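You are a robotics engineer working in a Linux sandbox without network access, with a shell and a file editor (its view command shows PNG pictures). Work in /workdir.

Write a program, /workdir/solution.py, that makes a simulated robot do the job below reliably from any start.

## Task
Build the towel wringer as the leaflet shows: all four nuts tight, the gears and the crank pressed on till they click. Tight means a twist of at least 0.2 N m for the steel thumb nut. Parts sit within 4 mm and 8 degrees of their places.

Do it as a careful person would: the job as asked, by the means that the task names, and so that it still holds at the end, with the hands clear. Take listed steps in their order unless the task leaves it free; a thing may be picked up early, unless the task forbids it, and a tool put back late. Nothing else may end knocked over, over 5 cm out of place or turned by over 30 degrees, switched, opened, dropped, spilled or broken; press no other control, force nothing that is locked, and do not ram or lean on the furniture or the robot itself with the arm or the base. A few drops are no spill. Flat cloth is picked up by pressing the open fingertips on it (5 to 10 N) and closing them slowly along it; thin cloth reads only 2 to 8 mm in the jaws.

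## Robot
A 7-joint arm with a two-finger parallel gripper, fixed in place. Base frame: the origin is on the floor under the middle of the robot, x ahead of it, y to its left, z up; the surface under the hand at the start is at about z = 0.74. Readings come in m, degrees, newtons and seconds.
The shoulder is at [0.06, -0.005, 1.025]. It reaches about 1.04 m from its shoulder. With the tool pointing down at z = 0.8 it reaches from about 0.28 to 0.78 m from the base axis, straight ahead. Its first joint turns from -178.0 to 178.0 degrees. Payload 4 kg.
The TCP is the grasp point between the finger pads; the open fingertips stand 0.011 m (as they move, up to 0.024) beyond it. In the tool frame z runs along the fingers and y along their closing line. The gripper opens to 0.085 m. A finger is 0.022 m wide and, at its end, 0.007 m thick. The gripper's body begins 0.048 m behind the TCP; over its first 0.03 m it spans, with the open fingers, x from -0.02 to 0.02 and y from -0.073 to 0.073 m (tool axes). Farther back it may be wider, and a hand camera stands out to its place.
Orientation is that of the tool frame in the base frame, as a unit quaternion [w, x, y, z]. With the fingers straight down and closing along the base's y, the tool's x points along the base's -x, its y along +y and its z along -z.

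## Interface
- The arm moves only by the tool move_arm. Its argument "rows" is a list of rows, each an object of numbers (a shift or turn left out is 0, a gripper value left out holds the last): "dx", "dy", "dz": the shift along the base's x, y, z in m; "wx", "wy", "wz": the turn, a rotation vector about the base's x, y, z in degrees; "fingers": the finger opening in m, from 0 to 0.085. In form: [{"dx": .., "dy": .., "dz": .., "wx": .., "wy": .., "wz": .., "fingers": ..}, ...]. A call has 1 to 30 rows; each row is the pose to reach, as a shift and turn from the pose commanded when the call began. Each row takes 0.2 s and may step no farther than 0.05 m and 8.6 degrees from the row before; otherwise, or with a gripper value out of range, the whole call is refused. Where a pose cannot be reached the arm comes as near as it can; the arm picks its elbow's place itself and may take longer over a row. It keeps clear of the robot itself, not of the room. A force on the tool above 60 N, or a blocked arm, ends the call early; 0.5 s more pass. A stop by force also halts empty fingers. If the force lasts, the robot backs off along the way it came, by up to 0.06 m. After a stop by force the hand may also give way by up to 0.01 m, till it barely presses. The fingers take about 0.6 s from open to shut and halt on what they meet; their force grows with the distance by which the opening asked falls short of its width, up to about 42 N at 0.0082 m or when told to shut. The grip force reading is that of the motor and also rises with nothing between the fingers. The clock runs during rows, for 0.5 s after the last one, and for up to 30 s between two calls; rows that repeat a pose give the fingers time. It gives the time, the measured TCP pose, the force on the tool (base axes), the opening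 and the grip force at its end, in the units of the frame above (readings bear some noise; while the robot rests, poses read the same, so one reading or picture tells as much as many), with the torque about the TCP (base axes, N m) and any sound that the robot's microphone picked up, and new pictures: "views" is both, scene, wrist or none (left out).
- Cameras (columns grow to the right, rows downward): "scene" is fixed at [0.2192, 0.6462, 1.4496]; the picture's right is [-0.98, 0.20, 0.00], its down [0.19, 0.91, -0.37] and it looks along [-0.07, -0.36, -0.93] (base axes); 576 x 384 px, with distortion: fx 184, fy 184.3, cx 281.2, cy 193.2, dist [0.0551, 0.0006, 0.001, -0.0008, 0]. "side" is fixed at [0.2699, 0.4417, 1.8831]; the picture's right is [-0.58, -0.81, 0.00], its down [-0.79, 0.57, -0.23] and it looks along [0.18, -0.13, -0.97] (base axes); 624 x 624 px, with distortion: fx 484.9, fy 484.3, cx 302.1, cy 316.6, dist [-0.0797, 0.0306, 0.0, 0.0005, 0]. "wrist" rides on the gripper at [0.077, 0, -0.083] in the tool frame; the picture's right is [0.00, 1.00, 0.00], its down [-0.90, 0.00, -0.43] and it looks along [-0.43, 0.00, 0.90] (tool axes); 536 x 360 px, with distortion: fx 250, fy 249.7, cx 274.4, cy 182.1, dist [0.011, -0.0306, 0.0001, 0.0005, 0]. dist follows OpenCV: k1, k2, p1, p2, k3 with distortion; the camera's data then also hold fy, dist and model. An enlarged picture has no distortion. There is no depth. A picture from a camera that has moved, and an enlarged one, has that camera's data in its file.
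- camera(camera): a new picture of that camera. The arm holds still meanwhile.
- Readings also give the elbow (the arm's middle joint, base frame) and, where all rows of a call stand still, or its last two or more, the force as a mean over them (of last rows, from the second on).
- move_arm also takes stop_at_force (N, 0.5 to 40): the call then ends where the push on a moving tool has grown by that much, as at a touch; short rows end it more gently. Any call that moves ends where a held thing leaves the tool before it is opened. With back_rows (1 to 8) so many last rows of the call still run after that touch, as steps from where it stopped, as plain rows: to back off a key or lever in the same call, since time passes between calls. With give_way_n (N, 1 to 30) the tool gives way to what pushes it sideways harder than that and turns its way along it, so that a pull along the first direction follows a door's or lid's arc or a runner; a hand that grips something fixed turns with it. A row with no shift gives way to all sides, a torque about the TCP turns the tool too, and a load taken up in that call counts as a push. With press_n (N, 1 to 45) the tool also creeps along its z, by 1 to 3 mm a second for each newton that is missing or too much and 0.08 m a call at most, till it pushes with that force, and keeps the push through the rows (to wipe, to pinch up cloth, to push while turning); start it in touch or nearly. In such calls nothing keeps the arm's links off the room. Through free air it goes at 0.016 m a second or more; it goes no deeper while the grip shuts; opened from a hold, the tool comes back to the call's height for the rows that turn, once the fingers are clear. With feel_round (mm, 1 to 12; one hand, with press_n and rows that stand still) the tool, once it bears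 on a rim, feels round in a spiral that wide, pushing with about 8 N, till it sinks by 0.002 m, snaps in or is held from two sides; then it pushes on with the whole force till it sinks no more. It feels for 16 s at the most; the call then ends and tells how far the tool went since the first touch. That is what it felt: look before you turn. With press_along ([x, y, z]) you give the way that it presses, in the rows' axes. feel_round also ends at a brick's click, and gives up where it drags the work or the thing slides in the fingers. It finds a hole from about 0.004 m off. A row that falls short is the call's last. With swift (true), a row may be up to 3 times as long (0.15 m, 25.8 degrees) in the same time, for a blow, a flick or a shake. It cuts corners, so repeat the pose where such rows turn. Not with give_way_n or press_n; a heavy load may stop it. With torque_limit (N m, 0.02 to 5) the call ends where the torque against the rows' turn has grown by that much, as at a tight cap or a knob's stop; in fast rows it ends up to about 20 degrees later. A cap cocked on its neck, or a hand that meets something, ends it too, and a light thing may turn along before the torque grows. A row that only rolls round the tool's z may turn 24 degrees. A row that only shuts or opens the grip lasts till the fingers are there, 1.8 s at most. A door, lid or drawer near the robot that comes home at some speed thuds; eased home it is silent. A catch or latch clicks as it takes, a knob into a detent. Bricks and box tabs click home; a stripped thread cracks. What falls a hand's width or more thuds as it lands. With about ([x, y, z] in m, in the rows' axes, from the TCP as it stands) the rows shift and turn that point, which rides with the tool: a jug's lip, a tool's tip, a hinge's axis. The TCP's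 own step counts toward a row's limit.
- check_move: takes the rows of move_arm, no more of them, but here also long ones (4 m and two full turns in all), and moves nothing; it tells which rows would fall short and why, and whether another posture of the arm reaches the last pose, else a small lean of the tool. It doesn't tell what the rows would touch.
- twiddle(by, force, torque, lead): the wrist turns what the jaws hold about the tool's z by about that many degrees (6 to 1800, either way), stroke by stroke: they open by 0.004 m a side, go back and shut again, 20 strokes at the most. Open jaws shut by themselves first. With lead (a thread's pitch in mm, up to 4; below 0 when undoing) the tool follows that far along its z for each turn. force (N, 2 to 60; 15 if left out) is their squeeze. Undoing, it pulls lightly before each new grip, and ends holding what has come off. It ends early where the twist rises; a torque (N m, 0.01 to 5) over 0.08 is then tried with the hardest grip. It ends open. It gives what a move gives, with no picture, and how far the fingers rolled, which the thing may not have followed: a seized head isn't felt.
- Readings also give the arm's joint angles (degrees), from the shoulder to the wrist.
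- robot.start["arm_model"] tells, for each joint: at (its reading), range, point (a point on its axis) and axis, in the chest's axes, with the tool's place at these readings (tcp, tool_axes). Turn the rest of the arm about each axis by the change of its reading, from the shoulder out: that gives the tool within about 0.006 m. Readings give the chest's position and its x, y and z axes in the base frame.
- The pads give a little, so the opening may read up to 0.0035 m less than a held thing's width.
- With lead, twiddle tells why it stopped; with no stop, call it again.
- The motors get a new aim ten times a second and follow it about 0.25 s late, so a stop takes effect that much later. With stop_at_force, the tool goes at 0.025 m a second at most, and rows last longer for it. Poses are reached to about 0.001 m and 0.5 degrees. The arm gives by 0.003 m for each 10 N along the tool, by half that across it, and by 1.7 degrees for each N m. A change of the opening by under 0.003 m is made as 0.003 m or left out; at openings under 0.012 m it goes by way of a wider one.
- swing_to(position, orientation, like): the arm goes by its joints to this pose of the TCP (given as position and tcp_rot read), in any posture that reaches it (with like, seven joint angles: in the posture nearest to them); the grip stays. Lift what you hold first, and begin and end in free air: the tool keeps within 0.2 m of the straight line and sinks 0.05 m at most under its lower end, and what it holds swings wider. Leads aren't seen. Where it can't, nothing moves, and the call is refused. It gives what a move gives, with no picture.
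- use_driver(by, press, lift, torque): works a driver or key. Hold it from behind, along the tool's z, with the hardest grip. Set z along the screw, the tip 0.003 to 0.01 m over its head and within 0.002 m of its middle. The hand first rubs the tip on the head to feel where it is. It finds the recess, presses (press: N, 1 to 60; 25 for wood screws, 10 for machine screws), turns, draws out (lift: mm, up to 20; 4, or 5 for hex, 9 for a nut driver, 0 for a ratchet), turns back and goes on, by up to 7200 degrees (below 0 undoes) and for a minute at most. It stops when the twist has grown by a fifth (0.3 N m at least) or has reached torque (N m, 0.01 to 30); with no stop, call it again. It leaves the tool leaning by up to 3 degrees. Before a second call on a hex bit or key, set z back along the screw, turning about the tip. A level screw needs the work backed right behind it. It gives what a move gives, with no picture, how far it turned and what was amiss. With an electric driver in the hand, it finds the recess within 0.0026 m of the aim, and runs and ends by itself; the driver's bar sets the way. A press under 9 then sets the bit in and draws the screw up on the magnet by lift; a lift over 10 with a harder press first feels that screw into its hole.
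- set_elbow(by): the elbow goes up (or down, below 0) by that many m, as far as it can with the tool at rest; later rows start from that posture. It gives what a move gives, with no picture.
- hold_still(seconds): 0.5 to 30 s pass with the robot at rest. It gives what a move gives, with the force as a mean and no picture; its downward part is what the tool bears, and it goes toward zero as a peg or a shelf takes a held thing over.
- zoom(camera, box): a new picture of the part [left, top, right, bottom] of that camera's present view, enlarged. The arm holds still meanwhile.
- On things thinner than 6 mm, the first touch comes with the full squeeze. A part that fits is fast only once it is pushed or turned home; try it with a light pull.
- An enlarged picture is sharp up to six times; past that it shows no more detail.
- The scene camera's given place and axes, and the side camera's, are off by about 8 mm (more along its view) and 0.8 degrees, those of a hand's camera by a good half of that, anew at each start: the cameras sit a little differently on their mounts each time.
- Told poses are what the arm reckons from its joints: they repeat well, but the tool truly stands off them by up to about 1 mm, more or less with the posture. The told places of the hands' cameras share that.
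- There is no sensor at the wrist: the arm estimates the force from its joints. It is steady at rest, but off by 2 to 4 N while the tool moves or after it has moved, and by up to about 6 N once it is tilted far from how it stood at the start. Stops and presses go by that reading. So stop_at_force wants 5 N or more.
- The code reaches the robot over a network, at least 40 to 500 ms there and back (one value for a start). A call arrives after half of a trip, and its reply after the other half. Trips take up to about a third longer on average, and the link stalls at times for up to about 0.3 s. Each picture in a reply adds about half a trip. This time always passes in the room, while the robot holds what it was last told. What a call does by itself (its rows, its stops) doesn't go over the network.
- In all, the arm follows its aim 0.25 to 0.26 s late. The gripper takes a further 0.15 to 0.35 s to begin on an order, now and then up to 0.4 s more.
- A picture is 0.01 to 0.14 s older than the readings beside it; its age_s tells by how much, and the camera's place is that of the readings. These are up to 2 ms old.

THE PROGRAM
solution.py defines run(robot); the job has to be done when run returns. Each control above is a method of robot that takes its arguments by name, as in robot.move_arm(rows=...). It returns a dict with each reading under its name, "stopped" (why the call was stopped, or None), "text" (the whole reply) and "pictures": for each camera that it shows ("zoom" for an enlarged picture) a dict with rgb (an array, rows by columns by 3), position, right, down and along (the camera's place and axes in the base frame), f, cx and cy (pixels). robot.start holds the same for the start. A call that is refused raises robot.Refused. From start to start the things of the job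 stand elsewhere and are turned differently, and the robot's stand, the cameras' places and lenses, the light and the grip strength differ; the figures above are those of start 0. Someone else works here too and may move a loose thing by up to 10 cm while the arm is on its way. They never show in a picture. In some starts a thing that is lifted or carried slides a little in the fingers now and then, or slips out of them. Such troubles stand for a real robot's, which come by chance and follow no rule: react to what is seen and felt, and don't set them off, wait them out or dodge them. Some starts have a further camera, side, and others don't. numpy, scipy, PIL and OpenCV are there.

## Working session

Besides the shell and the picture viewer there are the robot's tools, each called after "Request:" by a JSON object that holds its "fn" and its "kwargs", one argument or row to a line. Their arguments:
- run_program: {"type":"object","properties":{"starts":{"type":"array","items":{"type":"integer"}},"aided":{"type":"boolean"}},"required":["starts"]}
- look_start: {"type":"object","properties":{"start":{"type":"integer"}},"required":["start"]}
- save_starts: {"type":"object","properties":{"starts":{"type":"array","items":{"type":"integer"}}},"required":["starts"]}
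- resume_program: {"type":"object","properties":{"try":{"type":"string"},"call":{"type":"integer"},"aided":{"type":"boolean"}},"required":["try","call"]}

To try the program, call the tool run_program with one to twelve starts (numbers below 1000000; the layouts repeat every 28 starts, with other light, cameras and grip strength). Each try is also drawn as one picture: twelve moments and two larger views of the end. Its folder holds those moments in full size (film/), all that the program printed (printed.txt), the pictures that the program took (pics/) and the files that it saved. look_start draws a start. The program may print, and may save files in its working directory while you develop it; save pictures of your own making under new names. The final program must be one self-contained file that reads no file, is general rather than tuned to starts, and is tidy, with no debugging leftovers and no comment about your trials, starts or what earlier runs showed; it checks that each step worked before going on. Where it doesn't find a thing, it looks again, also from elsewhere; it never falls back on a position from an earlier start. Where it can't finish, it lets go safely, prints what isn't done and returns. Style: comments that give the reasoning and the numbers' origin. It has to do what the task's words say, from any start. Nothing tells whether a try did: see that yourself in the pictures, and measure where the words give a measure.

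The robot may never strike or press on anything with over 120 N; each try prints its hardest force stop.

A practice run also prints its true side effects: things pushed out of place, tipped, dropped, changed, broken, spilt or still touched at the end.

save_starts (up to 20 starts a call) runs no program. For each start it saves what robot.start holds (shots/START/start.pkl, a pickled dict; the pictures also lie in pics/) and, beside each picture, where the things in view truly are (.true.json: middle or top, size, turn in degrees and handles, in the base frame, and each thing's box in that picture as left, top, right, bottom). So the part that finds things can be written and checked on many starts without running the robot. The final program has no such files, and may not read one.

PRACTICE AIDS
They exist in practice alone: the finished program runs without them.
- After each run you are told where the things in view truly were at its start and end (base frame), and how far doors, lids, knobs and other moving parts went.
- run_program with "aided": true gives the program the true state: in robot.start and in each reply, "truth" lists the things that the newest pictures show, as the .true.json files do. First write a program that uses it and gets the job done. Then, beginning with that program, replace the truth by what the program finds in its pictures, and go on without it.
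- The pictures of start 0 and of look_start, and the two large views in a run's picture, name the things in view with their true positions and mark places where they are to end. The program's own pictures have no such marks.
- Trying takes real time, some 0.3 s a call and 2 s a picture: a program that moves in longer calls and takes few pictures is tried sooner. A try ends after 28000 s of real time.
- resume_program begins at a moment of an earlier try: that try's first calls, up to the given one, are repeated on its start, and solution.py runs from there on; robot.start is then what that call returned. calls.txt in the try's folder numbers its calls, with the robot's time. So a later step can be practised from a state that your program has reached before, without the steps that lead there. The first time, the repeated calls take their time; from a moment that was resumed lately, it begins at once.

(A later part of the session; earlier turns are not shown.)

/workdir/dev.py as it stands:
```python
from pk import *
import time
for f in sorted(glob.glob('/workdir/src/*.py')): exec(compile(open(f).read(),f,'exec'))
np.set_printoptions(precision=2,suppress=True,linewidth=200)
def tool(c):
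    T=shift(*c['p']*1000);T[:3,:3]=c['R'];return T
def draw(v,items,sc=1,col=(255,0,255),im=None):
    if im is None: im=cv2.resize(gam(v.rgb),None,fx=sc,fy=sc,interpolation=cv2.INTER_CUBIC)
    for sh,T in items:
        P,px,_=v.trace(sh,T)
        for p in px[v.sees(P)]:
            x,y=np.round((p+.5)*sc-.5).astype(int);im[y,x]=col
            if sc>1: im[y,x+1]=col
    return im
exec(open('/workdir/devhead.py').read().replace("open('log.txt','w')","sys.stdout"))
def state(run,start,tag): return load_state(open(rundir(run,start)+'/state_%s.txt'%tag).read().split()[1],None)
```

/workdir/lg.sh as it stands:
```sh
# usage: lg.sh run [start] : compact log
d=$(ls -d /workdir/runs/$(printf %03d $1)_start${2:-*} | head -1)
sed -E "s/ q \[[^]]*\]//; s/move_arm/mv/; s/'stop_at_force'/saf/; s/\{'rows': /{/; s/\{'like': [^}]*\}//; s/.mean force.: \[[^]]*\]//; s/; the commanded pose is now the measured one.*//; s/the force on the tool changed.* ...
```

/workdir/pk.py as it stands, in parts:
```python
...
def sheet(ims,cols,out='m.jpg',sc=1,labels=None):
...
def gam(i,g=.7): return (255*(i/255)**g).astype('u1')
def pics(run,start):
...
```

View /workdir/m.jpg

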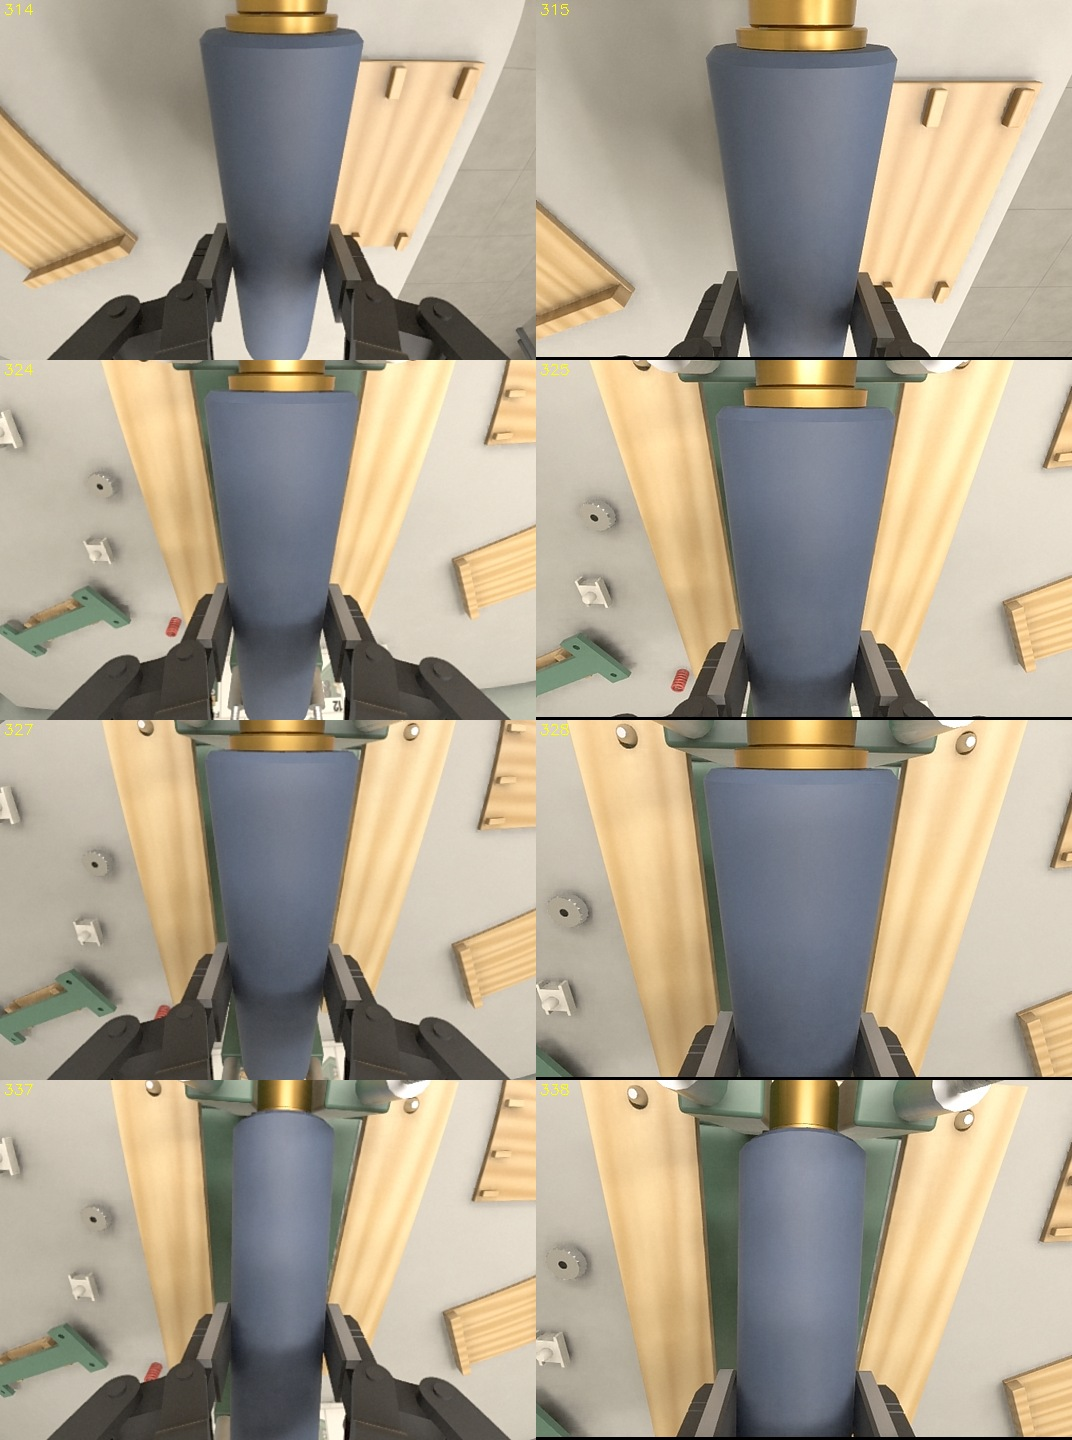

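```bash
cd /workdir && W=200 sh lg.sh 30 25 | sed -n '141,208p;376,455p' | grep -v " pic " | grep -v "^feel"; cat > t.py <<'E'
exec(open('dev.py').read())
P=pics(30,25)
sel=P[-8:]
for p in sel:
    t=[t for t in p['truth'] if 'board' in str(t)]
    print(p['call'],p['p']*1000,t)
sheet([gam(p['rgb']) for p in sel],2,labels=[p['call'] for p in sel])
E
python t.py
```

```text
take drip pan 1.2 [399.57 234.87 750.61] [15. 0. 33.32] [ 0. 0. -1.] 14.0 0
 #80 mv {1} t 187.8 [ 637.7 -165. 1068.1] F [0.5, 0.7, 1.7] w 68.0 0.0 {}
route 1 328.0921999376907
 #81 swing_to t 190.9 [394.7 221.3 960.6] F [0.8, 0.7, 0.3] w 68.0 0.0 
 #82 mv {10, saf: 15} t 197.2 [395.2 219.9 827.9] F [-2.2, 2.1, 2.4] w 68.0 0.0 
close_up drip pan [399.52 234.55 740.11] [-0.06 -0.32 0. ] [ 0. -0. -0.35] 0.39 1.00
 #84 mv {3, saf: 15} t 199.3 [394.7 219.7 808.6] F [0.8, 1.9, 1.2] w 68.0 0.0 
 #85 mv {10, saf: 7} t 202.1 [394.5 219.9 773.1] F [0.0, 0.5, 2.3] w 68.0 0.1 
close_up drip pan [400.42 234.95 740.11] [ 0.91 0.4 -0. ] [-0. -0. -0.16] 0.41 1.00
 #87 mv {1} t 204.3 [394.7 220. 773.4] F [-0.8, -0.2, 2.8] w 55.3 41.6 {}
gripped drip pan 55.300000000000004 [ 0.88 0.78 -0.02]
 #88 mv {5, saf: 20} t 206.1 [394.6 219.7 781.4] F [-1.6, 1.0, 0.5] w 55.3 41.7 
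 #89 mv {3, saf: 15} t 208.2 [395. 220.1 811.2] F [1.0, 1.5, 0.0] w 55.3 41.7 
hold [-1. -0.1 0. ] [-0.5 0.4 -0.1] 0.40 [-0.2 0.3 0.7] [-2.1 -1.5 -0.1] 0.48 
route 1 280.0000000000001
 #92 mv {12} t 213.6 [ 394.5 219.7 1020.8] F [-0.8, 1.5, 0.6] w 55.3 42.1 
 #93 swing_to t 216.1 [ 573. 172.6 1020.4] F [-0.7, 1.9, 0.0] w 55.3 41.3 
 #94 mv {15, saf: 15} t 225.1 [572. 172.6 817.5] F [0.0, 0.7, 1.3] w 55.3 41.2 
 #95 mv {3, saf: 15} t 226.8 [572. 172.8 800.6] F [-2.3, 0.0, -0.4] w 55.3 42.1 
hold [-0.9 -0.2 -0. ] [-0.2 0.2 0.4] 0.40 [-0.1 0.4 -2.5] [-2. -1.7 -0.2] 0.46 
frame [0.83 0.25] [-0.09] 0.46 103
 #98 mv {2, saf: 15} t 229.4 [573.8 172.8 793.6] F [-1.5, 1.3, 0.7] w 55.3 41.9 
hold [-0.9 -0.3 -0. ] [-0.3 0.5 0.1] 0.40 [-0.1 0.1 -1.9] [-2. -1.4 -0.3] 0.45 
frame [-0.06 0.15] [-0.02] 0.46 91
 #101 mv {2, saf: 15} t 231.9 [573.7 172.5 791.8] F [-1.6, 0.6, 1.1] w 55.3 41.1 
 #102 mv {2, saf: 7} t 233.1 [574.1 172.9 790.6] F [-2.8, 0.2, 5.4] w 55.3 41.8 
 #103 mv {8, saf: 7} t 235.0 [574. 173.3 790.9] F [-2.2, 1.1, 1.4] w 55.3 42.0 stopped in row 6: touch
slid to 5.6 of -1.5
 #104 mv {6, saf: 20} t 236.9 [573.3 173. 802.2] F [-0.9, 2.2, -0.8] w 55.3 42.5 
 #105 mv {2, saf: 15} t 238.0 [571.9 170.7 803.2] F [0.4, 2.3, -1.1] w 55.3 41.6 
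hold [ 0.1 -0. 0. ] [ 0.4 -0.6 -0.4] 0.39 [-0.1 0.3 -4.1] [-2. -0.8 -0.4] 0.46 
frame [-0.05 -0.01] [0.01] 0.47 101
 #108 mv {2, saf: 15} t 240.7 [571.8 170.8 796. ] F [-0.3, 1.7, -1.3] w 55.3 41.9 
hold [-0.5 0. 0. ] [-0.1 0.9 0. ] 0.33 [-0. -0.1 -4. ] [-1.9 -0.6 -0.2] 0.44 SLID
frame [-0.01 0.17] [-0.03] 0.46 89
 #111 mv {2, saf: 15} t 243.3 [572.7 171.8 789.3] F [-0.8, 1.5, -0.8] w 55.3 41.6 
 #112 mv {2, saf: 7} t 244.5 [572.8 171.7 789.1] F [-1.9, 1.3, 2.3] w 55.3 41.7 
 #113 mv {8, saf: 7} t 246.3 [572.8 171.2 787.8] F [-0.4, 0.5, 1.2] w 55.3 41.6 stopped in row 6: touch
slid to 3.9 of -1.5
 #114 mv {3, 'press_n': 8, 'feel_round': 3, 'press_along': [-0.0, 0.0, -1.0]} t 263.6 [572.8 171.4 785. ] F [-4.1, 1.8, 8.9] w 54.7 42.1 {, 'the tool went since the first touch': [-0.0004, -0.0003, -0
FELT to 1.2
 #115 mv {4, saf: 7} t 265.7 [573.1 171.2 784.9] F [-2.0, 1.1, 4.5] w 54.7 41.8 stopped in row 4: touch
slid to 1.1 of -1.5
 #116 mv {1} t 267.4 [573.1 171.5 785. ] F [-0.9, 1.3, 2.4] w 62.1 0.1 {}
 #117 mv {5, saf: 15} t 270.1 [573.8 171.2 829.8] F [-0.3, 1.6, -0.4] w 62.1 0.1 
close_up drip pan [573.37 188.06 754.25] [0.02 0.18 2.14] [ 0.12 -0.35 0.53] 0.50 0.99
== checkpoint s0 call 118 real 273
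 #218 mv {6, saf: 15} t 495.4 [636.3 184.3 895.4] F [2.0, 0.5, 1.5] w 44.4 41.5 
 #219 mv {3, saf: 15} t 497.0 [636.2 184.8 877.4] F [-0.1, 1.5, 1.7] w 44.4 41.6 
hold [0.5 0.2 0.1] [-0.9 0. 0. ] 0.80 [-0. 0.2 0.3] [-0.1 0. 0. ] 0.80 
frame [-1.98 0.82] [0.16] 0.48 100
 #222 mv {2, saf: 15} t 499.4 [634.7 186. 870. ] F [-0.8, 1.1, 0.6] w 44.4 41.9 
hold [0.2 0.3 0. ] [-0.3 0.1 -0.1] 0.80 [-0.6 0.4 0.2] [ 0.2 0.2 -0.1] 0.80 
frame [-0.17 0.88] [0.21] 0.42 111
 #225 mv {2, saf: 15} t 501.7 [634.4 186.4 868.6] F [-0.3, 0.7, 0.0] w 44.4 41.7 
 #226 mv {10, saf: 7} t 504.4 [634.9 186.4 865.7] F [-0.6, 1.6, 1.2] w 44.4 41.5 stopped in row 9: touch
 #227 mv {7, saf: 7} t 506.4 [634.9 186.6 865.6] F [-0.6, 1.4, 1.1] w 44.4 41.1 stopped in row 7: touch
slid to 12.9 of -1.5
 #228 mv {3, 'press_n': 8, 'feel_round': 3, 'press_along': [-0.0, 0.0, -1.0]} t 511.7 [635.6 184.3 852.8] F [-1.0, 0.8, 1.3] w 44.4 41.4 stopped in row 3: it sank and bears again, or is held from two 
FELT to 0.1
 #229 mv {3, saf: 7} t 513.0 [635.9 184.4 852.7] F [-1.3, 0.2, 4.4] w 44.4 42.1 
slid to 0.0 of -1.5
 #230 mv {1} t 514.8 [635.8 184.2 852.5] F [-1.1, 0.4, 1.1] w 52.0 0.1 {}
 #231 mv {4, saf: 15} t 517.5 [635.8 184.4 896.1] F [0.3, 1.9, 1.4] w 52.0 0.1 
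close_up feed board [637.69 187.34 834.89] [ 0.65 -0.31 -0.18] [-0.2 -0.05 -0.43] 0.81 1.00
== checkpoint s4 call 232 real 476
 #233 mv {1} t 519.7 [635.8 184.5 896. ] F [0.3, 1.9, 1.5] w 84.8 0.0 {}
draw 35 0 75.82857832980585
route 1 189.99999999999977
 #234 mv {3} t 521.1 [635.4 184.3 930.2] F [-1.9, 0.2, 0.1] w 84.8 0.0 
 #235 swing_to t 526.5 [731.2 570.3 930.4] F [0.4, 0.7, 1.7] w 84.8 0.1 
 #236 mv {9, saf: 15} t 532.1 [730.7 569.9 814.8] F [0.4, -0.3, 0.0] w 84.8 0.1 
close_up feed board [702.98 552.63 758.11] [0.39 0.68 0. ] [-0. -0. -0.03] 0.62 1.00
 #238 mv {3, saf: 15} t 534.4 [731.1 571.1 790.6] F [-0.3, -0.2, 1.1] w 84.8 0.0 
 #239 mv {9, saf: 7} t 536.9 [731.3 571.2 775.1] F [0.2, 1.2, 1.3] w 84.8 0.1 
 #240 mv {22, saf: 15} t 542.0 [663.6 526.8 774.9] F [-2.1, 0.3, 1.2] w 84.8 0.1 
 #241 mv {4, saf: 15} t 544.6 [671.8 532.6 815.7] F [-0.5, 0.8, 0.8] w 84.8 0.0 
close_up feed board [638.87 510.96 758.11] [-0.32 -0.52 -0. ] [ 0. -0. 0.18] 0.76 1.00
take feed board 6.7 [638.87 510.96 762.11] [ 2.29 -2.26 16.81] [-0.17 0.17 -0.97] 14.0 0
 #243 mv {1} t 547.1 [671.7 532.5 815.5] F [-0.1, 0.7, 0.7] w 58.0 0.1 {}
route 1 99.99999999999989
 #244 mv {3} t 548.5 [672.2 532.3 839.9] F [-0.1, 0.1, 0.8] w 58.0 0.0 
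 #245 swing_to t 553.2 [635.6 495.1 840.1] F [0.3, 2.8, 1.2] w 58.0 0.0 
 #246 mv {2, saf: 15} t 554.6 [635.6 494. 828.9] F [1.3, 0.9, 0.2] w 58.0 0.0 
close_up feed board [639.01 510.63 758.11] [ 0.15 -0.33 -0. ] [0. 0. 0.09] 0.86 0.98
 #248 mv {3, saf: 15} t 556.7 [636.4 498.9 808.6] F [-1.9, 1.2, 1.3] w 58.0 0.0 
 #249 mv {10, saf: 7} t 559.4 [637.7 508. 774.6] F [-0.9, 0.3, 3.0] w 58.0 0.0 
close_up feed board [639.27 510.53 758.11] [ 0.26 -0.1 -0. ] [ 0. 0. -0.] 0.78 0.97
 #251 mv {1} t 561.8 [637.9 507.7 775. ] F [-0.9, 0.7, 2.8] w 44.4 41.1 {}
gripped feed board 44.4 [ 0.63 -0.41 0.04]
 #252 mv {5, saf: 20} t 563.6 [638.1 507.6 782.8] F [-1.5, 0.5, -0.4] w 44.4 41.5 
 #253 mv {3, saf: 15} t 565.8 [638.1 507.5 812.5] F [-2.5, 0.9, 0.6] w 44.4 41.4 
hold [-0.2 0.1 -0. ] [-1.3 -0.4 -0.2] 0.81 [-0.6 0.2 0.2] [-0.3 -0.4 -0.2] 0.82 
route 1 280.0
 #256 mv {12} t 570.2 [ 599. 476.8 1020.2] F [-1.3, 0.4, -0.4] w 44.4 41.9 
 #257 swing_to t 579.2 [ 507.8 191.7 1020.9] F [0.3, 2.2, -0.6] w 44.4 41.8 
 #258 mv {10, saf: 15} t 585.2 [507.2 192. 894.1] F [-0.6, 1.7, 0.4] w 44.4 41.6 
 #259 mv {3, saf: 15} t 586.9 [507.2 191.5 877. ] F [-1.3, 1.4, 2.1] w 44.4 42.3 
hold [-0.4 -0.1 -0.1] [-1.1 -0.3 -0.1] 0.84 [-0.6 -0.1 0.1] [-0.3 -0.3 -0.1] 0.84 
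frame [ 3.01 -1. ] [0.23] 0.21 121
route 1 249.9999999999999
 #262 mv {7} t 590.4 [507. 191.4 990.3] F [-1.9, 0.5, 0.3] w 44.4 41.8 
 #263 swing_to t 594.6 [ 496.5 297.4 1073.8] F [-2.0, 0.6, -0.3] w 44.4 41.5 
 #265 mv {19, saf: 15} t 606.2 [ 585.1 58.1 1074.3] F [-0.7, -0.1, 0.5] w 44.4 41.9 
frame again [ 1.61 -1.22 0. ] [ 0. -0. -0.5] 0.2832952306411103
TROUBLE the frame is not to be seen
247 [635.6 494.  828.9] [{'name': 'feed board', 'centre': [0.638, 0.187, 0.839], 'size': [0.226, 0.044, 0.008], 'yaw': -91.0, 'tilt': 0, 'foot_top_z': [0.835, 0.843]}, {'name': 'feed board', 'centre': [0.639, 0.511, 0.762], 'size': [0.226, 0.044, 0.008], 'yaw': -57.0, 'tilt': 0, 'foot_top_z': [0.758, 0.766]}]
250 [637.7 508.  774.6] [{'name': 'feed board', 'centre': [0.638, 0.187, 0.839], 'size': [0.226, 0.044, 0.008], 'yaw': -91.0, 'tilt': 0, 'foot_top_z': [0.835, 0.843]}, {'name': 'feed board', 'centre': [0.639, 0.511, 0.762], 'size': [0.226, 0.044, 0.008], 'yaw': -57.0, 'tilt': 0, 'foot_top_z': [0.758, 0.766]}]
254 [638.1 507.5 812.5] [{'name': 'feed board', 'centre': [0.638, 0.187, 0.839], 'size': [0.226, 0.044, 0.008], 'yaw': -91.0, 'tilt': 0, 'foot_top_z': [0.835, 0.843]}, {'name': 'feed board', 'centre': [0.639, 0.51, 0.799], 'size': [0.226, 0.044, 0.008], 'yaw': -57.0, 'tilt': 0, 'foot_top_z': [0.795, 0.803]}]
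255 [638.1 507.5 812.5] [{'name': 'feed board', 'centre': [0.638, 0.187, 0.839], 'size': [0.226, 0.044, 0.008], 'yaw': -91.0, 'tilt': 0, 'foot_top_z': [0.835, 0.843]}, {'name': 'feed board', 'centre': [0.639, 0.51, 0.799], 'size': [0.226, 0.044, 0.008], 'yaw': -57.0, 'tilt': 0, 'foot_top_z': [0.795, 0.803]}]
260 [507.2 191.5 877. ] [{'name': 'feed board', 'centre': [0.638, 0.187, 0.839], 'size': [0.226, 0.044, 0.008], 'yaw': -91.0, 'tilt': 0, 'foot_top_z': [0.835, 0.843]}, {'name': 'feed board', 'centre': [0.504, 0.19, 0.864], 'size': [0.226, 0.044, 0.008], 'yaw': 89.0, 'tilt': 2, 'foot_top_z': [0.859, 0.869]}]
261 [507.2 191.5 877. ] [{'name': 'feed board', 'centre': [0.638, 0.187, 0.839], 'size': [0.226, 0.044, 0.008], 'yaw': -91.0, 'tilt': 0, 'foot_top_z': [0.835, 0.843]}, {'name': 'feed board', 'centre': [0.504, 0.19, 0.864], 'size': [0.226, 0.044, 0.008], 'yaw': 89.0, 'tilt': 2, 'foot_top_z': [0.859, 0.869]}]
264 [ 496.5  297.4 1073.8] [{'name': 'feed board', 'centre': [0.638, 0.187, 0.839], 'size': [0.226, 0.044, 0.008], 'yaw': -91.0, 'tilt': 0, 'foot_top_z': [0.835, 0.843]}, {'name': 'feed board', 'centre': [0.501, 0.301, 1.062], 'size': [0.226, 0.044, 0.008], 'yaw': 34.0, 'tilt': 34, 'foot_top_z': [0.995, 1.129]}]
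266 [ 585.1   58.1 1074.3] [{'name': 'feed board', 'centre': [0.638, 0.187, 0.839], 'size': [0.226, 0.044, 0.008], 'yaw': -91.0, 'tilt': 0, 'foot_top_z': [0.835, 0.843]}, {'name': 'feed board', 'centre': [0.591, 0.059, 1.062], 'size': [0.226, 0.044, 0.008], 'yaw': 6.0, 'tilt': 33, 'foot_top_z': [0.995, 1.128]}]
```

View /workdir/m.jpg

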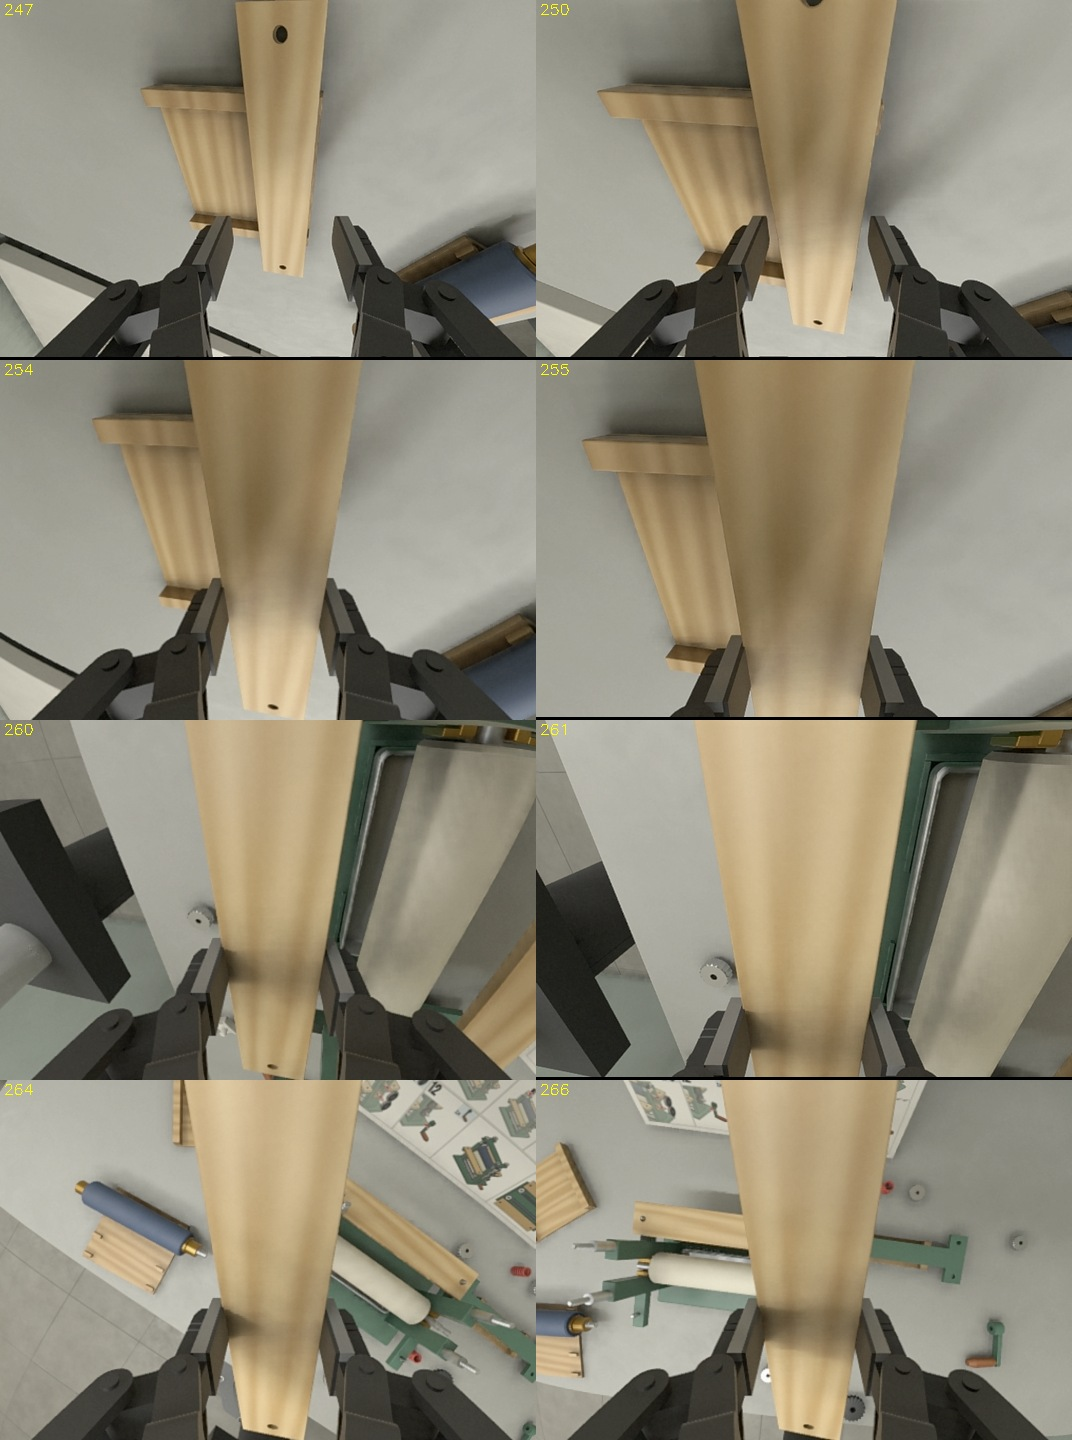

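```bash
cd /workdir && W=200 sh lg.sh 30 6 | sed -n '137,187p' | grep -v " pic " | grep -v "^feel" | tail -22; cat > t.py <<'E'
exec(open('dev.py').read())
ims=[]
for s,lo,hi in((25,80,118),(6,80,109),(3,83,110)):
  P=pics(30,s);w=state(30,s,'survey')
  sel=[p for p in P if lo<=p['call']<=hi]
  for p in sel:
    t=[t for t in p['truth'] if 'pan' in str(t)]
    if p['name']=='zoom':print(s,p['call'],p['p']*1000,t)
  if s==25:
    ims+=[gam(p['rgb']) for p in sel if p['call'] in(86,90,91,99,100,118)]
sheet(ims,2)
E
python t.py
```

```text
 #92 mv {12} t 211.8 [ 249. 354.1 1020.4] F [-0.1, -1.5, -1.5] w 54.9 35.3 
 #93 swing_to t 216.9 [ 365.2 538.2 1019.7] F [-0.7, -1.0, -0.7] w 54.9 35.2 
 #94 mv {15, saf: 15} t 225.9 [365.1 538.4 819.1] F [0.5, -2.3, -0.8] w 54.9 35.8 
 #95 mv {3, saf: 15} t 227.5 [365.2 537.5 800.8] F [0.6, -1.7, -0.1] w 54.9 36.1 
hold [ 0.7 -0. 0. ] [-0.1 -0.3 0.5] 0.47 [ 0.1 -0.4 -1.5] [-1.9 1.1 0.3] 0.56 SLID
frame [-0.76 0.37] [-0.01] 0.57 93
 #98 mv {2, saf: 15} t 230.2 [366.6 538. 792.4] F [0.1, -0.8, -1.1] w 54.9 35.8 
hold [-0.3 0.5 -0. ] [-0. -0.1 -0.1] 0.54 [-0.5 0.5 -0.5] [-0.6 0.1 -0.1] 0.55 
frame [ 0.33 -0.5 ] [-0.] 0.62 84
 #101 mv {2, saf: 15} t 232.8 [366.4 537.6 790.2] F [-0.2, -1.1, -0.8] w 54.9 35.6 
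 #102 mv {2, saf: 7} t 233.9 [366.4 537.6 788.4] F [-0.7, -0.7, -0.4] w 54.9 35.9 
 #103 mv {7, saf: 7} t 236.2 [366.2 537.5 786.4] F [-0.5, -0.6, -0.5] w 54.9 35.8 stopped in row 7: touch
 #104 mv {6, saf: 7} t 238.2 [366.2 537.5 786.4] F [-0.2, -0.8, 0.0] w 54.9 35.7 stopped in row 6: touch
slid to 2.2 of -1.5
 #105 mv {3, 'press_n': 8, 'feel_round': 3, 'press_along': [-0.0, 0.0, -1.0]} t 255.7 [364.5 536. 784.3] F [-2.8, 1.7, 9.6] w 55.2 35.2 {, 'the tool went since the first touch': [-0.0015, -0.0017, -0.
FELT to 0.3
 #106 mv {3, saf: 7} t 257.1 [364.8 535.9 784.2] F [-3.1, 0.8, 12.0] w 55.2 35.8 
slid to 0.1 of -1.5
 #107 mv {1} t 259.2 [364.6 535.9 784.2] F [1.2, -0.3, 0.3] w 61.9 0.0 {}
 #108 mv {5, saf: 15} t 262.0 [367.4 532.1 820.5] F [0.6, -1.2, 0.2] w 61.9 0.1 
close_up drip pan [377.19 547.75 753.98] [ 1.17 -0.51 2.07] [-0.18 -0.8 0.06] 0.57 0.95
== checkpoint s0 call 109 real 272
25 83 [395.2 219.9 827.9] [{'name': 'drip pan', 'centre': [0.4, 0.236, 0.751], 'size': [0.16, 0.055, 0.022], 'yaw': -108.0, 'tilt': 0, 'foot_top_z': [0.74, 0.762]}]
25 86 [394.5 219.9 773.1] [{'name': 'drip pan', 'centre': [0.4, 0.236, 0.751], 'size': [0.16, 0.055, 0.022], 'yaw': -108.0, 'tilt': 0, 'foot_top_z': [0.74, 0.762]}]
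25 91 [395.  220.1 811.2] [{'name': 'drip pan', 'centre': [0.4, 0.236, 0.788], 'size': [0.16, 0.055, 0.022], 'yaw': -108.0, 'tilt': 0, 'foot_top_z': [0.777, 0.799]}]
25 97 [572.  172.8 800.6] [{'name': 'drip pan', 'centre': [0.572, 0.189, 0.778], 'size': [0.16, 0.055, 0.022], 'yaw': -91.0, 'tilt': 1, 'foot_top_z': [0.766, 0.79]}]
25 100 [573.8 172.8 793.6] [{'name': 'drip pan', 'centre': [0.574, 0.189, 0.77], 'size': [0.16, 0.055, 0.022], 'yaw': -90.0, 'tilt': 1, 'foot_top_z': [0.758, 0.783]}]
25 107 [571.9 170.7 803.2] [{'name': 'drip pan', 'centre': [0.572, 0.187, 0.78], 'size': [0.16, 0.055, 0.022], 'yaw': -91.0, 'tilt': 1, 'foot_top_z': [0.768, 0.792]}]
25 110 [571.8 170.8 796. ] [{'name': 'drip pan', 'centre': [0.572, 0.187, 0.773], 'size': [0.16, 0.055, 0.022], 'yaw': -91.0, 'tilt': 1, 'foot_top_z': [0.762, 0.785]}]
25 118 [573.8 171.2 829.8] [{'name': 'drip pan', 'centre': [0.573, 0.188, 0.763], 'size': [0.16, 0.055, 0.022], 'yaw': -91.0, 'tilt': 0, 'foot_top_z': [0.752, 0.774]}]
6 83 [249.2 354.1 828.3] [{'name': 'drip pan', 'centre': [0.238, 0.365, 0.751], 'size': [0.16, 0.055, 0.022], 'yaw': -52.0, 'tilt': 0, 'foot_top_z': [0.74, 0.762]}]
6 86 [249.2 353.4 773.3] [{'name': 'drip pan', 'centre': [0.238, 0.365, 0.751], 'size': [0.16, 0.055, 0.022], 'yaw': -52.0, 'tilt': 0, 'foot_top_z': [0.74, 0.762]}]
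6 91 [249.2 354.  811.5] [{'name': 'drip pan', 'centre': [0.239, 0.366, 0.788], 'size': [0.16, 0.055, 0.022], 'yaw': -52.0, 'tilt': 0, 'foot_top_z': [0.777, 0.799]}]
6 97 [365.2 537.5 800.8] [{'name': 'drip pan', 'centre': [0.375, 0.548, 0.778], 'size': [0.16, 0.055, 0.022], 'yaw': -136.0, 'tilt': 0, 'foot_top_z': [0.767, 0.789]}]
6 100 [366.6 538.  792.4] [{'name': 'drip pan', 'centre': [0.375, 0.548, 0.77], 'size': [0.16, 0.055, 0.022], 'yaw': -136.0, 'tilt': 2, 'foot_top_z': [0.756, 0.783]}]
6 109 [367.4 532.1 820.5] [{'name': 'drip pan', 'centre': [0.374, 0.547, 0.763], 'size': [0.16, 0.055, 0.022], 'yaw': -136.0, 'tilt': 0, 'foot_top_z': [0.752, 0.774]}]
3 86 [ 447.7 -134.4  820.2] [{'name': 'drip pan', 'centre': [0.444, -0.145, 0.751], 'size': [0.16, 0.055, 0.022], 'yaw': 63.0, 'tilt': 0, 'foot_top_z': [0.74, 0.762]}]
3 89 [ 439.8 -151.3  768.4] [{'name': 'drip pan', 'centre': [0.444, -0.145, 0.751], 'size': [0.16, 0.055, 0.022], 'yaw': 63.0, 'tilt': 0, 'foot_top_z': [0.74, 0.762]}]
3 94 [ 439.6 -151.8  806.9] [{'name': 'drip pan', 'centre': [0.444, -0.145, 0.789], 'size': [0.16, 0.055, 0.022], 'yaw': 63.0, 'tilt': 0, 'foot_top_z': [0.778, 0.8]}]
3 100 [ 669.5 -241.9  796.4] [{'name': 'drip pan', 'centre': [0.662, -0.239, 0.779], 'size': [0.16, 0.055, 0.022], 'yaw': 149.0, 'tilt': 1, 'foot_top_z': [0.767, 0.791]}]
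3 103 [ 669.6 -242.3  787.2] [{'name': 'drip pan', 'centre': [0.663, -0.239, 0.77], 'size': [0.16, 0.055, 0.022], 'yaw': 149.0, 'tilt': 2, 'foot_top_z': [0.757, 0.784]}]
3 110 [ 669.8 -242.4  826. ] [{'name': 'drip pan', 'centre': [0.663, -0.239, 0.763], 'size': [0.16, 0.055, 0.022], 'yaw': 148.0, 'tilt': 0, 'foot_top_z': [0.752, 0.774]}]
```

View /workdir/m.jpg

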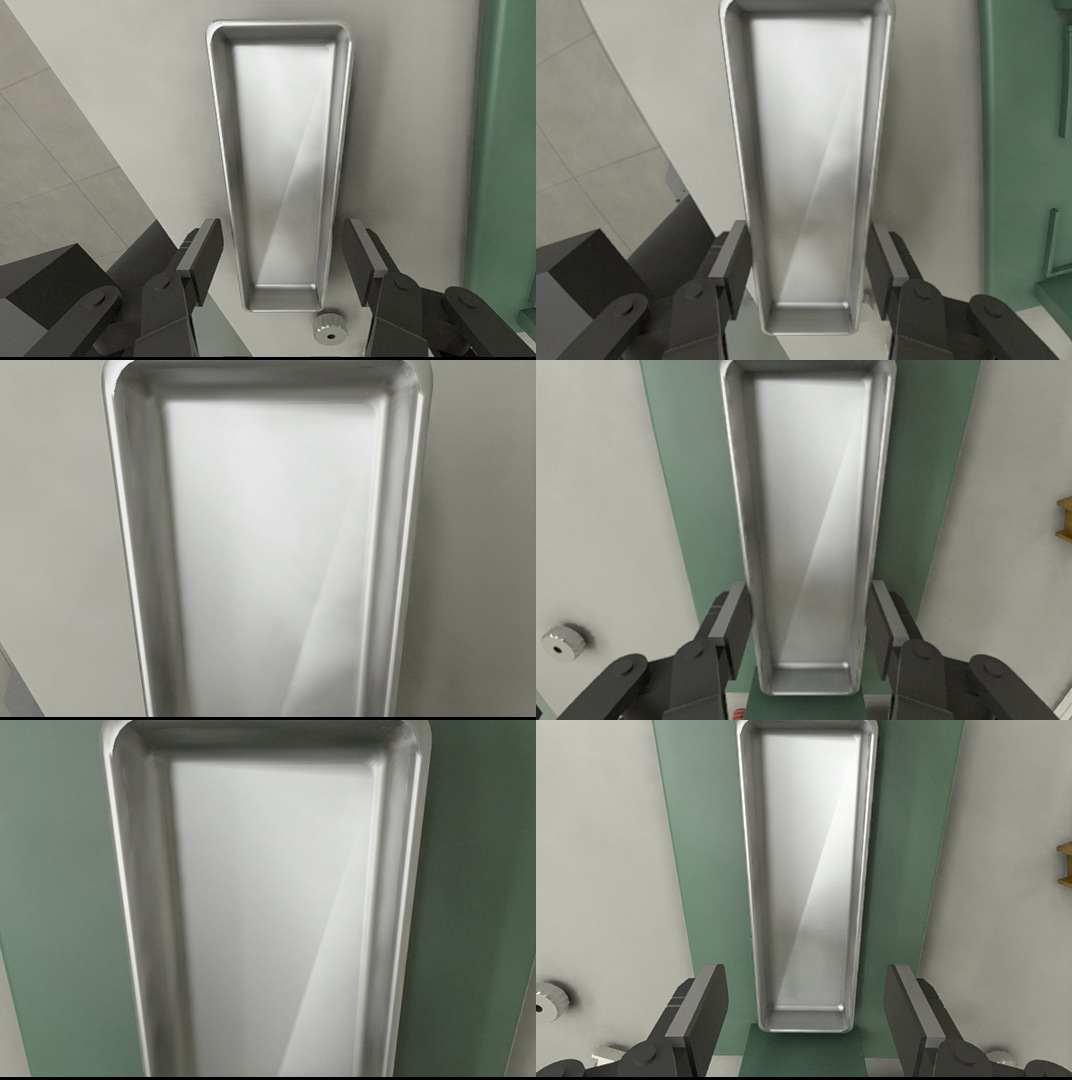

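```bash
cd /workdir && for s in 6 3 25; do echo "## $s"; grep -E "^take|^frame|^FELT|^slid to" runs/030_start$s/log.txt | sed -E 's/^take ([a-z ]+).*/\n\1:/; s/^frame//; s/ +/ /g; s/slid to/s/; s/ of / \//' | tr '\n' ' ' | sed -E 's/ ([a-z][a-z ]+:)/\n\1/g'; echo; done
```

```text
## 6
 0.37722698  0.4467522 
drip pan :  [-0.76 0.37] [-0.01] 0.57 93  [ 0.33 -0.5 ] [-0.] 0.62 84 s 2.2 /-1.5 FELT to 0.3 s 0.1 /-1.5 
spring : 
thumb nut : 
thumb nut :  [-0.32 -0.03] [0.03] 0.67 672  again [24.27 20.3 0. ] [ 0. -0. -0.27] 0.5633800640569927  [-0.28 -0.16] [-0.06] 0.66 672  again [0.97 2.63 0. ] [ 0. -0. 0.36] 0.5801669259983865 
bearing block :  [-0.21 -0.52] [-0.2] 0.67 192  [-0.08 0.02] [-0.12] 0.68 169 s 16.0 /16.0 
bearing block :  [-1.31 -0.29] [0.36] 0.63 205  [ 0.03 -0.02] [0.08] 0.65 181 s 16.0 /16.0 
lower roller :  [ 0.21 -0.47] [-0.11] 0.67 262  [ 0.22 -0.02] [-0.03] 0.69 240 s 1.2 /-1.5 
feed board :  [-0.94 -0.37] [0.18] 0.47 40  [0.13 1.13] [-0.04] 0.52 41 s 0.1 /-1.5 
feed board :  [ 0.31 -0.03] [-0.01] 0.36 45  [-0.02 -0.19] [0.14] 0.34 53 s 0.0 /-1.5 
upper roller :  [ 0.27 -0.29] [-0.26] 0.62 89  [-0.31 -0.08] [-0.01] 0.60 91 s -0.3 /-1.5 
pressure saddle :  [0.33 0.54] [0.09] 0.70 152  [-0.43 -0.11] [0.01] 0.71 146 s 6.4 /6.0 
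pressure saddle :  [ 0.15 -0.03] [-0.03] 0.73 154  [-0.38 -0.02] [0.04] 0.69 151 s 6.5 /6.0 
spring :  [0.47 0.01] [-0.03] 0.68 100  [-0.17 -0.02] [-0.03] 0.69 104 s -0.3 /-1.5 
spring :  [-0.09 0.05] [0.] 0.66 89  [ 0.13 -0.07] [0.03] 0.69 94 s 9.4 /-1.5 FELT to -0.9 s -1.0 /-1.5 
bridge :  [-0.41 0.91] [-0.03] 0.46 89  [0.1 0.07] [0.04] 0.49 64 s -0.5 /-1.5 
thumb nut :  [ 0.35 -0.72] [0.] 0.52 42  [ 0.11 -0.13] [0.] 0.59 42 s 5.6 /4.5 
thumb nut :  [-0.23 0.03] [0.] 0.59 42  [-0.02 0.19] [0.] 0.57 42 s 5.8 /4.5 
thumb nut :  [-0.08 -0.17] [-0.24] 0.64 76  [ 0.27 -0.13] [-0.02] 0.59 56 s 5.8 /4.5 
thumb nut : 
thumb nut :  [-0.37 -0.15] [0.] 0.55 42  [0.13 0.1 ] [0.] 0.55 42 s 5.5 /4.5 
gear :  [ 0.95 -0.63] [-0.02] 0.46 111  [-0.4 0.61] [0.01] 0.42 101 s 0.3 /-1.5 
gear :  [ 0.37 -0.89] [0.02] 0.53 56  [-0.03 -0.24] [0.09] 0.59 47 s -0.4 /-1.5 
crank : 
crank :  [0.13 0.27] [-0.01] 0.45 244  [0.06 0.44] [0.05] 0.46 243 s 15.4 /-1.5 FELT to -1.0 s -1.0 /-1.5 
## 3
 0.15194356  0.15194356  0.49961752 
drip pan :  [ 0.22 -0.63] [0.03] 0.52 178  [ 0.28 -0.03] [-0.09] 0.50 153 s 1.8 /-1.5  [-0.23 0.5 ] [0.09] 0.63 667  again [ 9.81 -8.93 0. ] [0. 0. 0.26] 0.6021734774116593 
bearing block :  [ 0.5 -0.14] [0.08] 0.70 189  [0.17 0.01] [0.03] 0.69 171 s 16.5 /16.0 
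bearing block : 
bearing block :  [-0.38 -0.39] [-0.24] 0.68 205  [-0.18 0.16] [-0.06] 0.69 183 s 8.7 /8.0 
lower roller :  [-0.86 -0.33] [0.14] 0.64 247  [0.01 0.1 ] [0.02] 0.64 241 s 0.5 /-1.5 
feed board :  [ 1.19 -0.5 ] [0.11] 0.64 333  [-0.21 -0.06] [0.02] 0.64 296 s -0.4 /-1.5 
feed board :  [-0.86 0.2 ] [-0.04] 0.68 302  [-0.26 -0.39] [-0.01] 0.66 259 s 1.0 /-1.5 
upper roller :  [0.26 0.08] [-0.12] 0.70 86  [0.07 0.35] [0.04] 0.65 206 s 31.9 /-1.5 FELT to 5.2 s 4.7 /-1.5 FELT to 4.2  [ 0.08 -0.03] [0.08] 0.59 211 
## 25
 0.48415396  0.48415396 
drip pan :  [0.83 0.25] [-0.09] 0.46 103  [-0.06 0.15] [-0.02] 0.46 91 s 5.6 /-1.5  [-0.05 -0.01] [0.01] 0.47 101  [-0.01 0.17] [-0.03] 0.46 89 s 3.9 /-1.5 FELT to 1.2 s 1.1 /-1.5 
bearing block :  [ 0.22 -0.46] [0.06] 0.71 201  [-0.11 -0.04] [0.01] 0.69 177 s 16.6 /16.0 
bearing block :  [-0.25 -0.29] [0.13] 0.69 198  [-0.19 0.08] [0.03] 0.72 178 s 16.2 /16.0 
lower roller :  [-0.19 0.48] [-0.07] 0.65 291  [ 0.06 -0.11] [0.01] 0.63 288 s 0.9 /-1.5 
feed board :  [-1.98 0.82] [0.16] 0.48 100  [-0.17 0.88] [0.21] 0.42 111 s 12.9 /-1.5 FELT to 0.1 s 0.0 /-1.5 
feed board :  [ 3.01 -1. ] [0.23] 0.21 121  again [ 1.61 -1.22 0. ] [ 0. -0. -0.5] 0.2832952306411103 
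```

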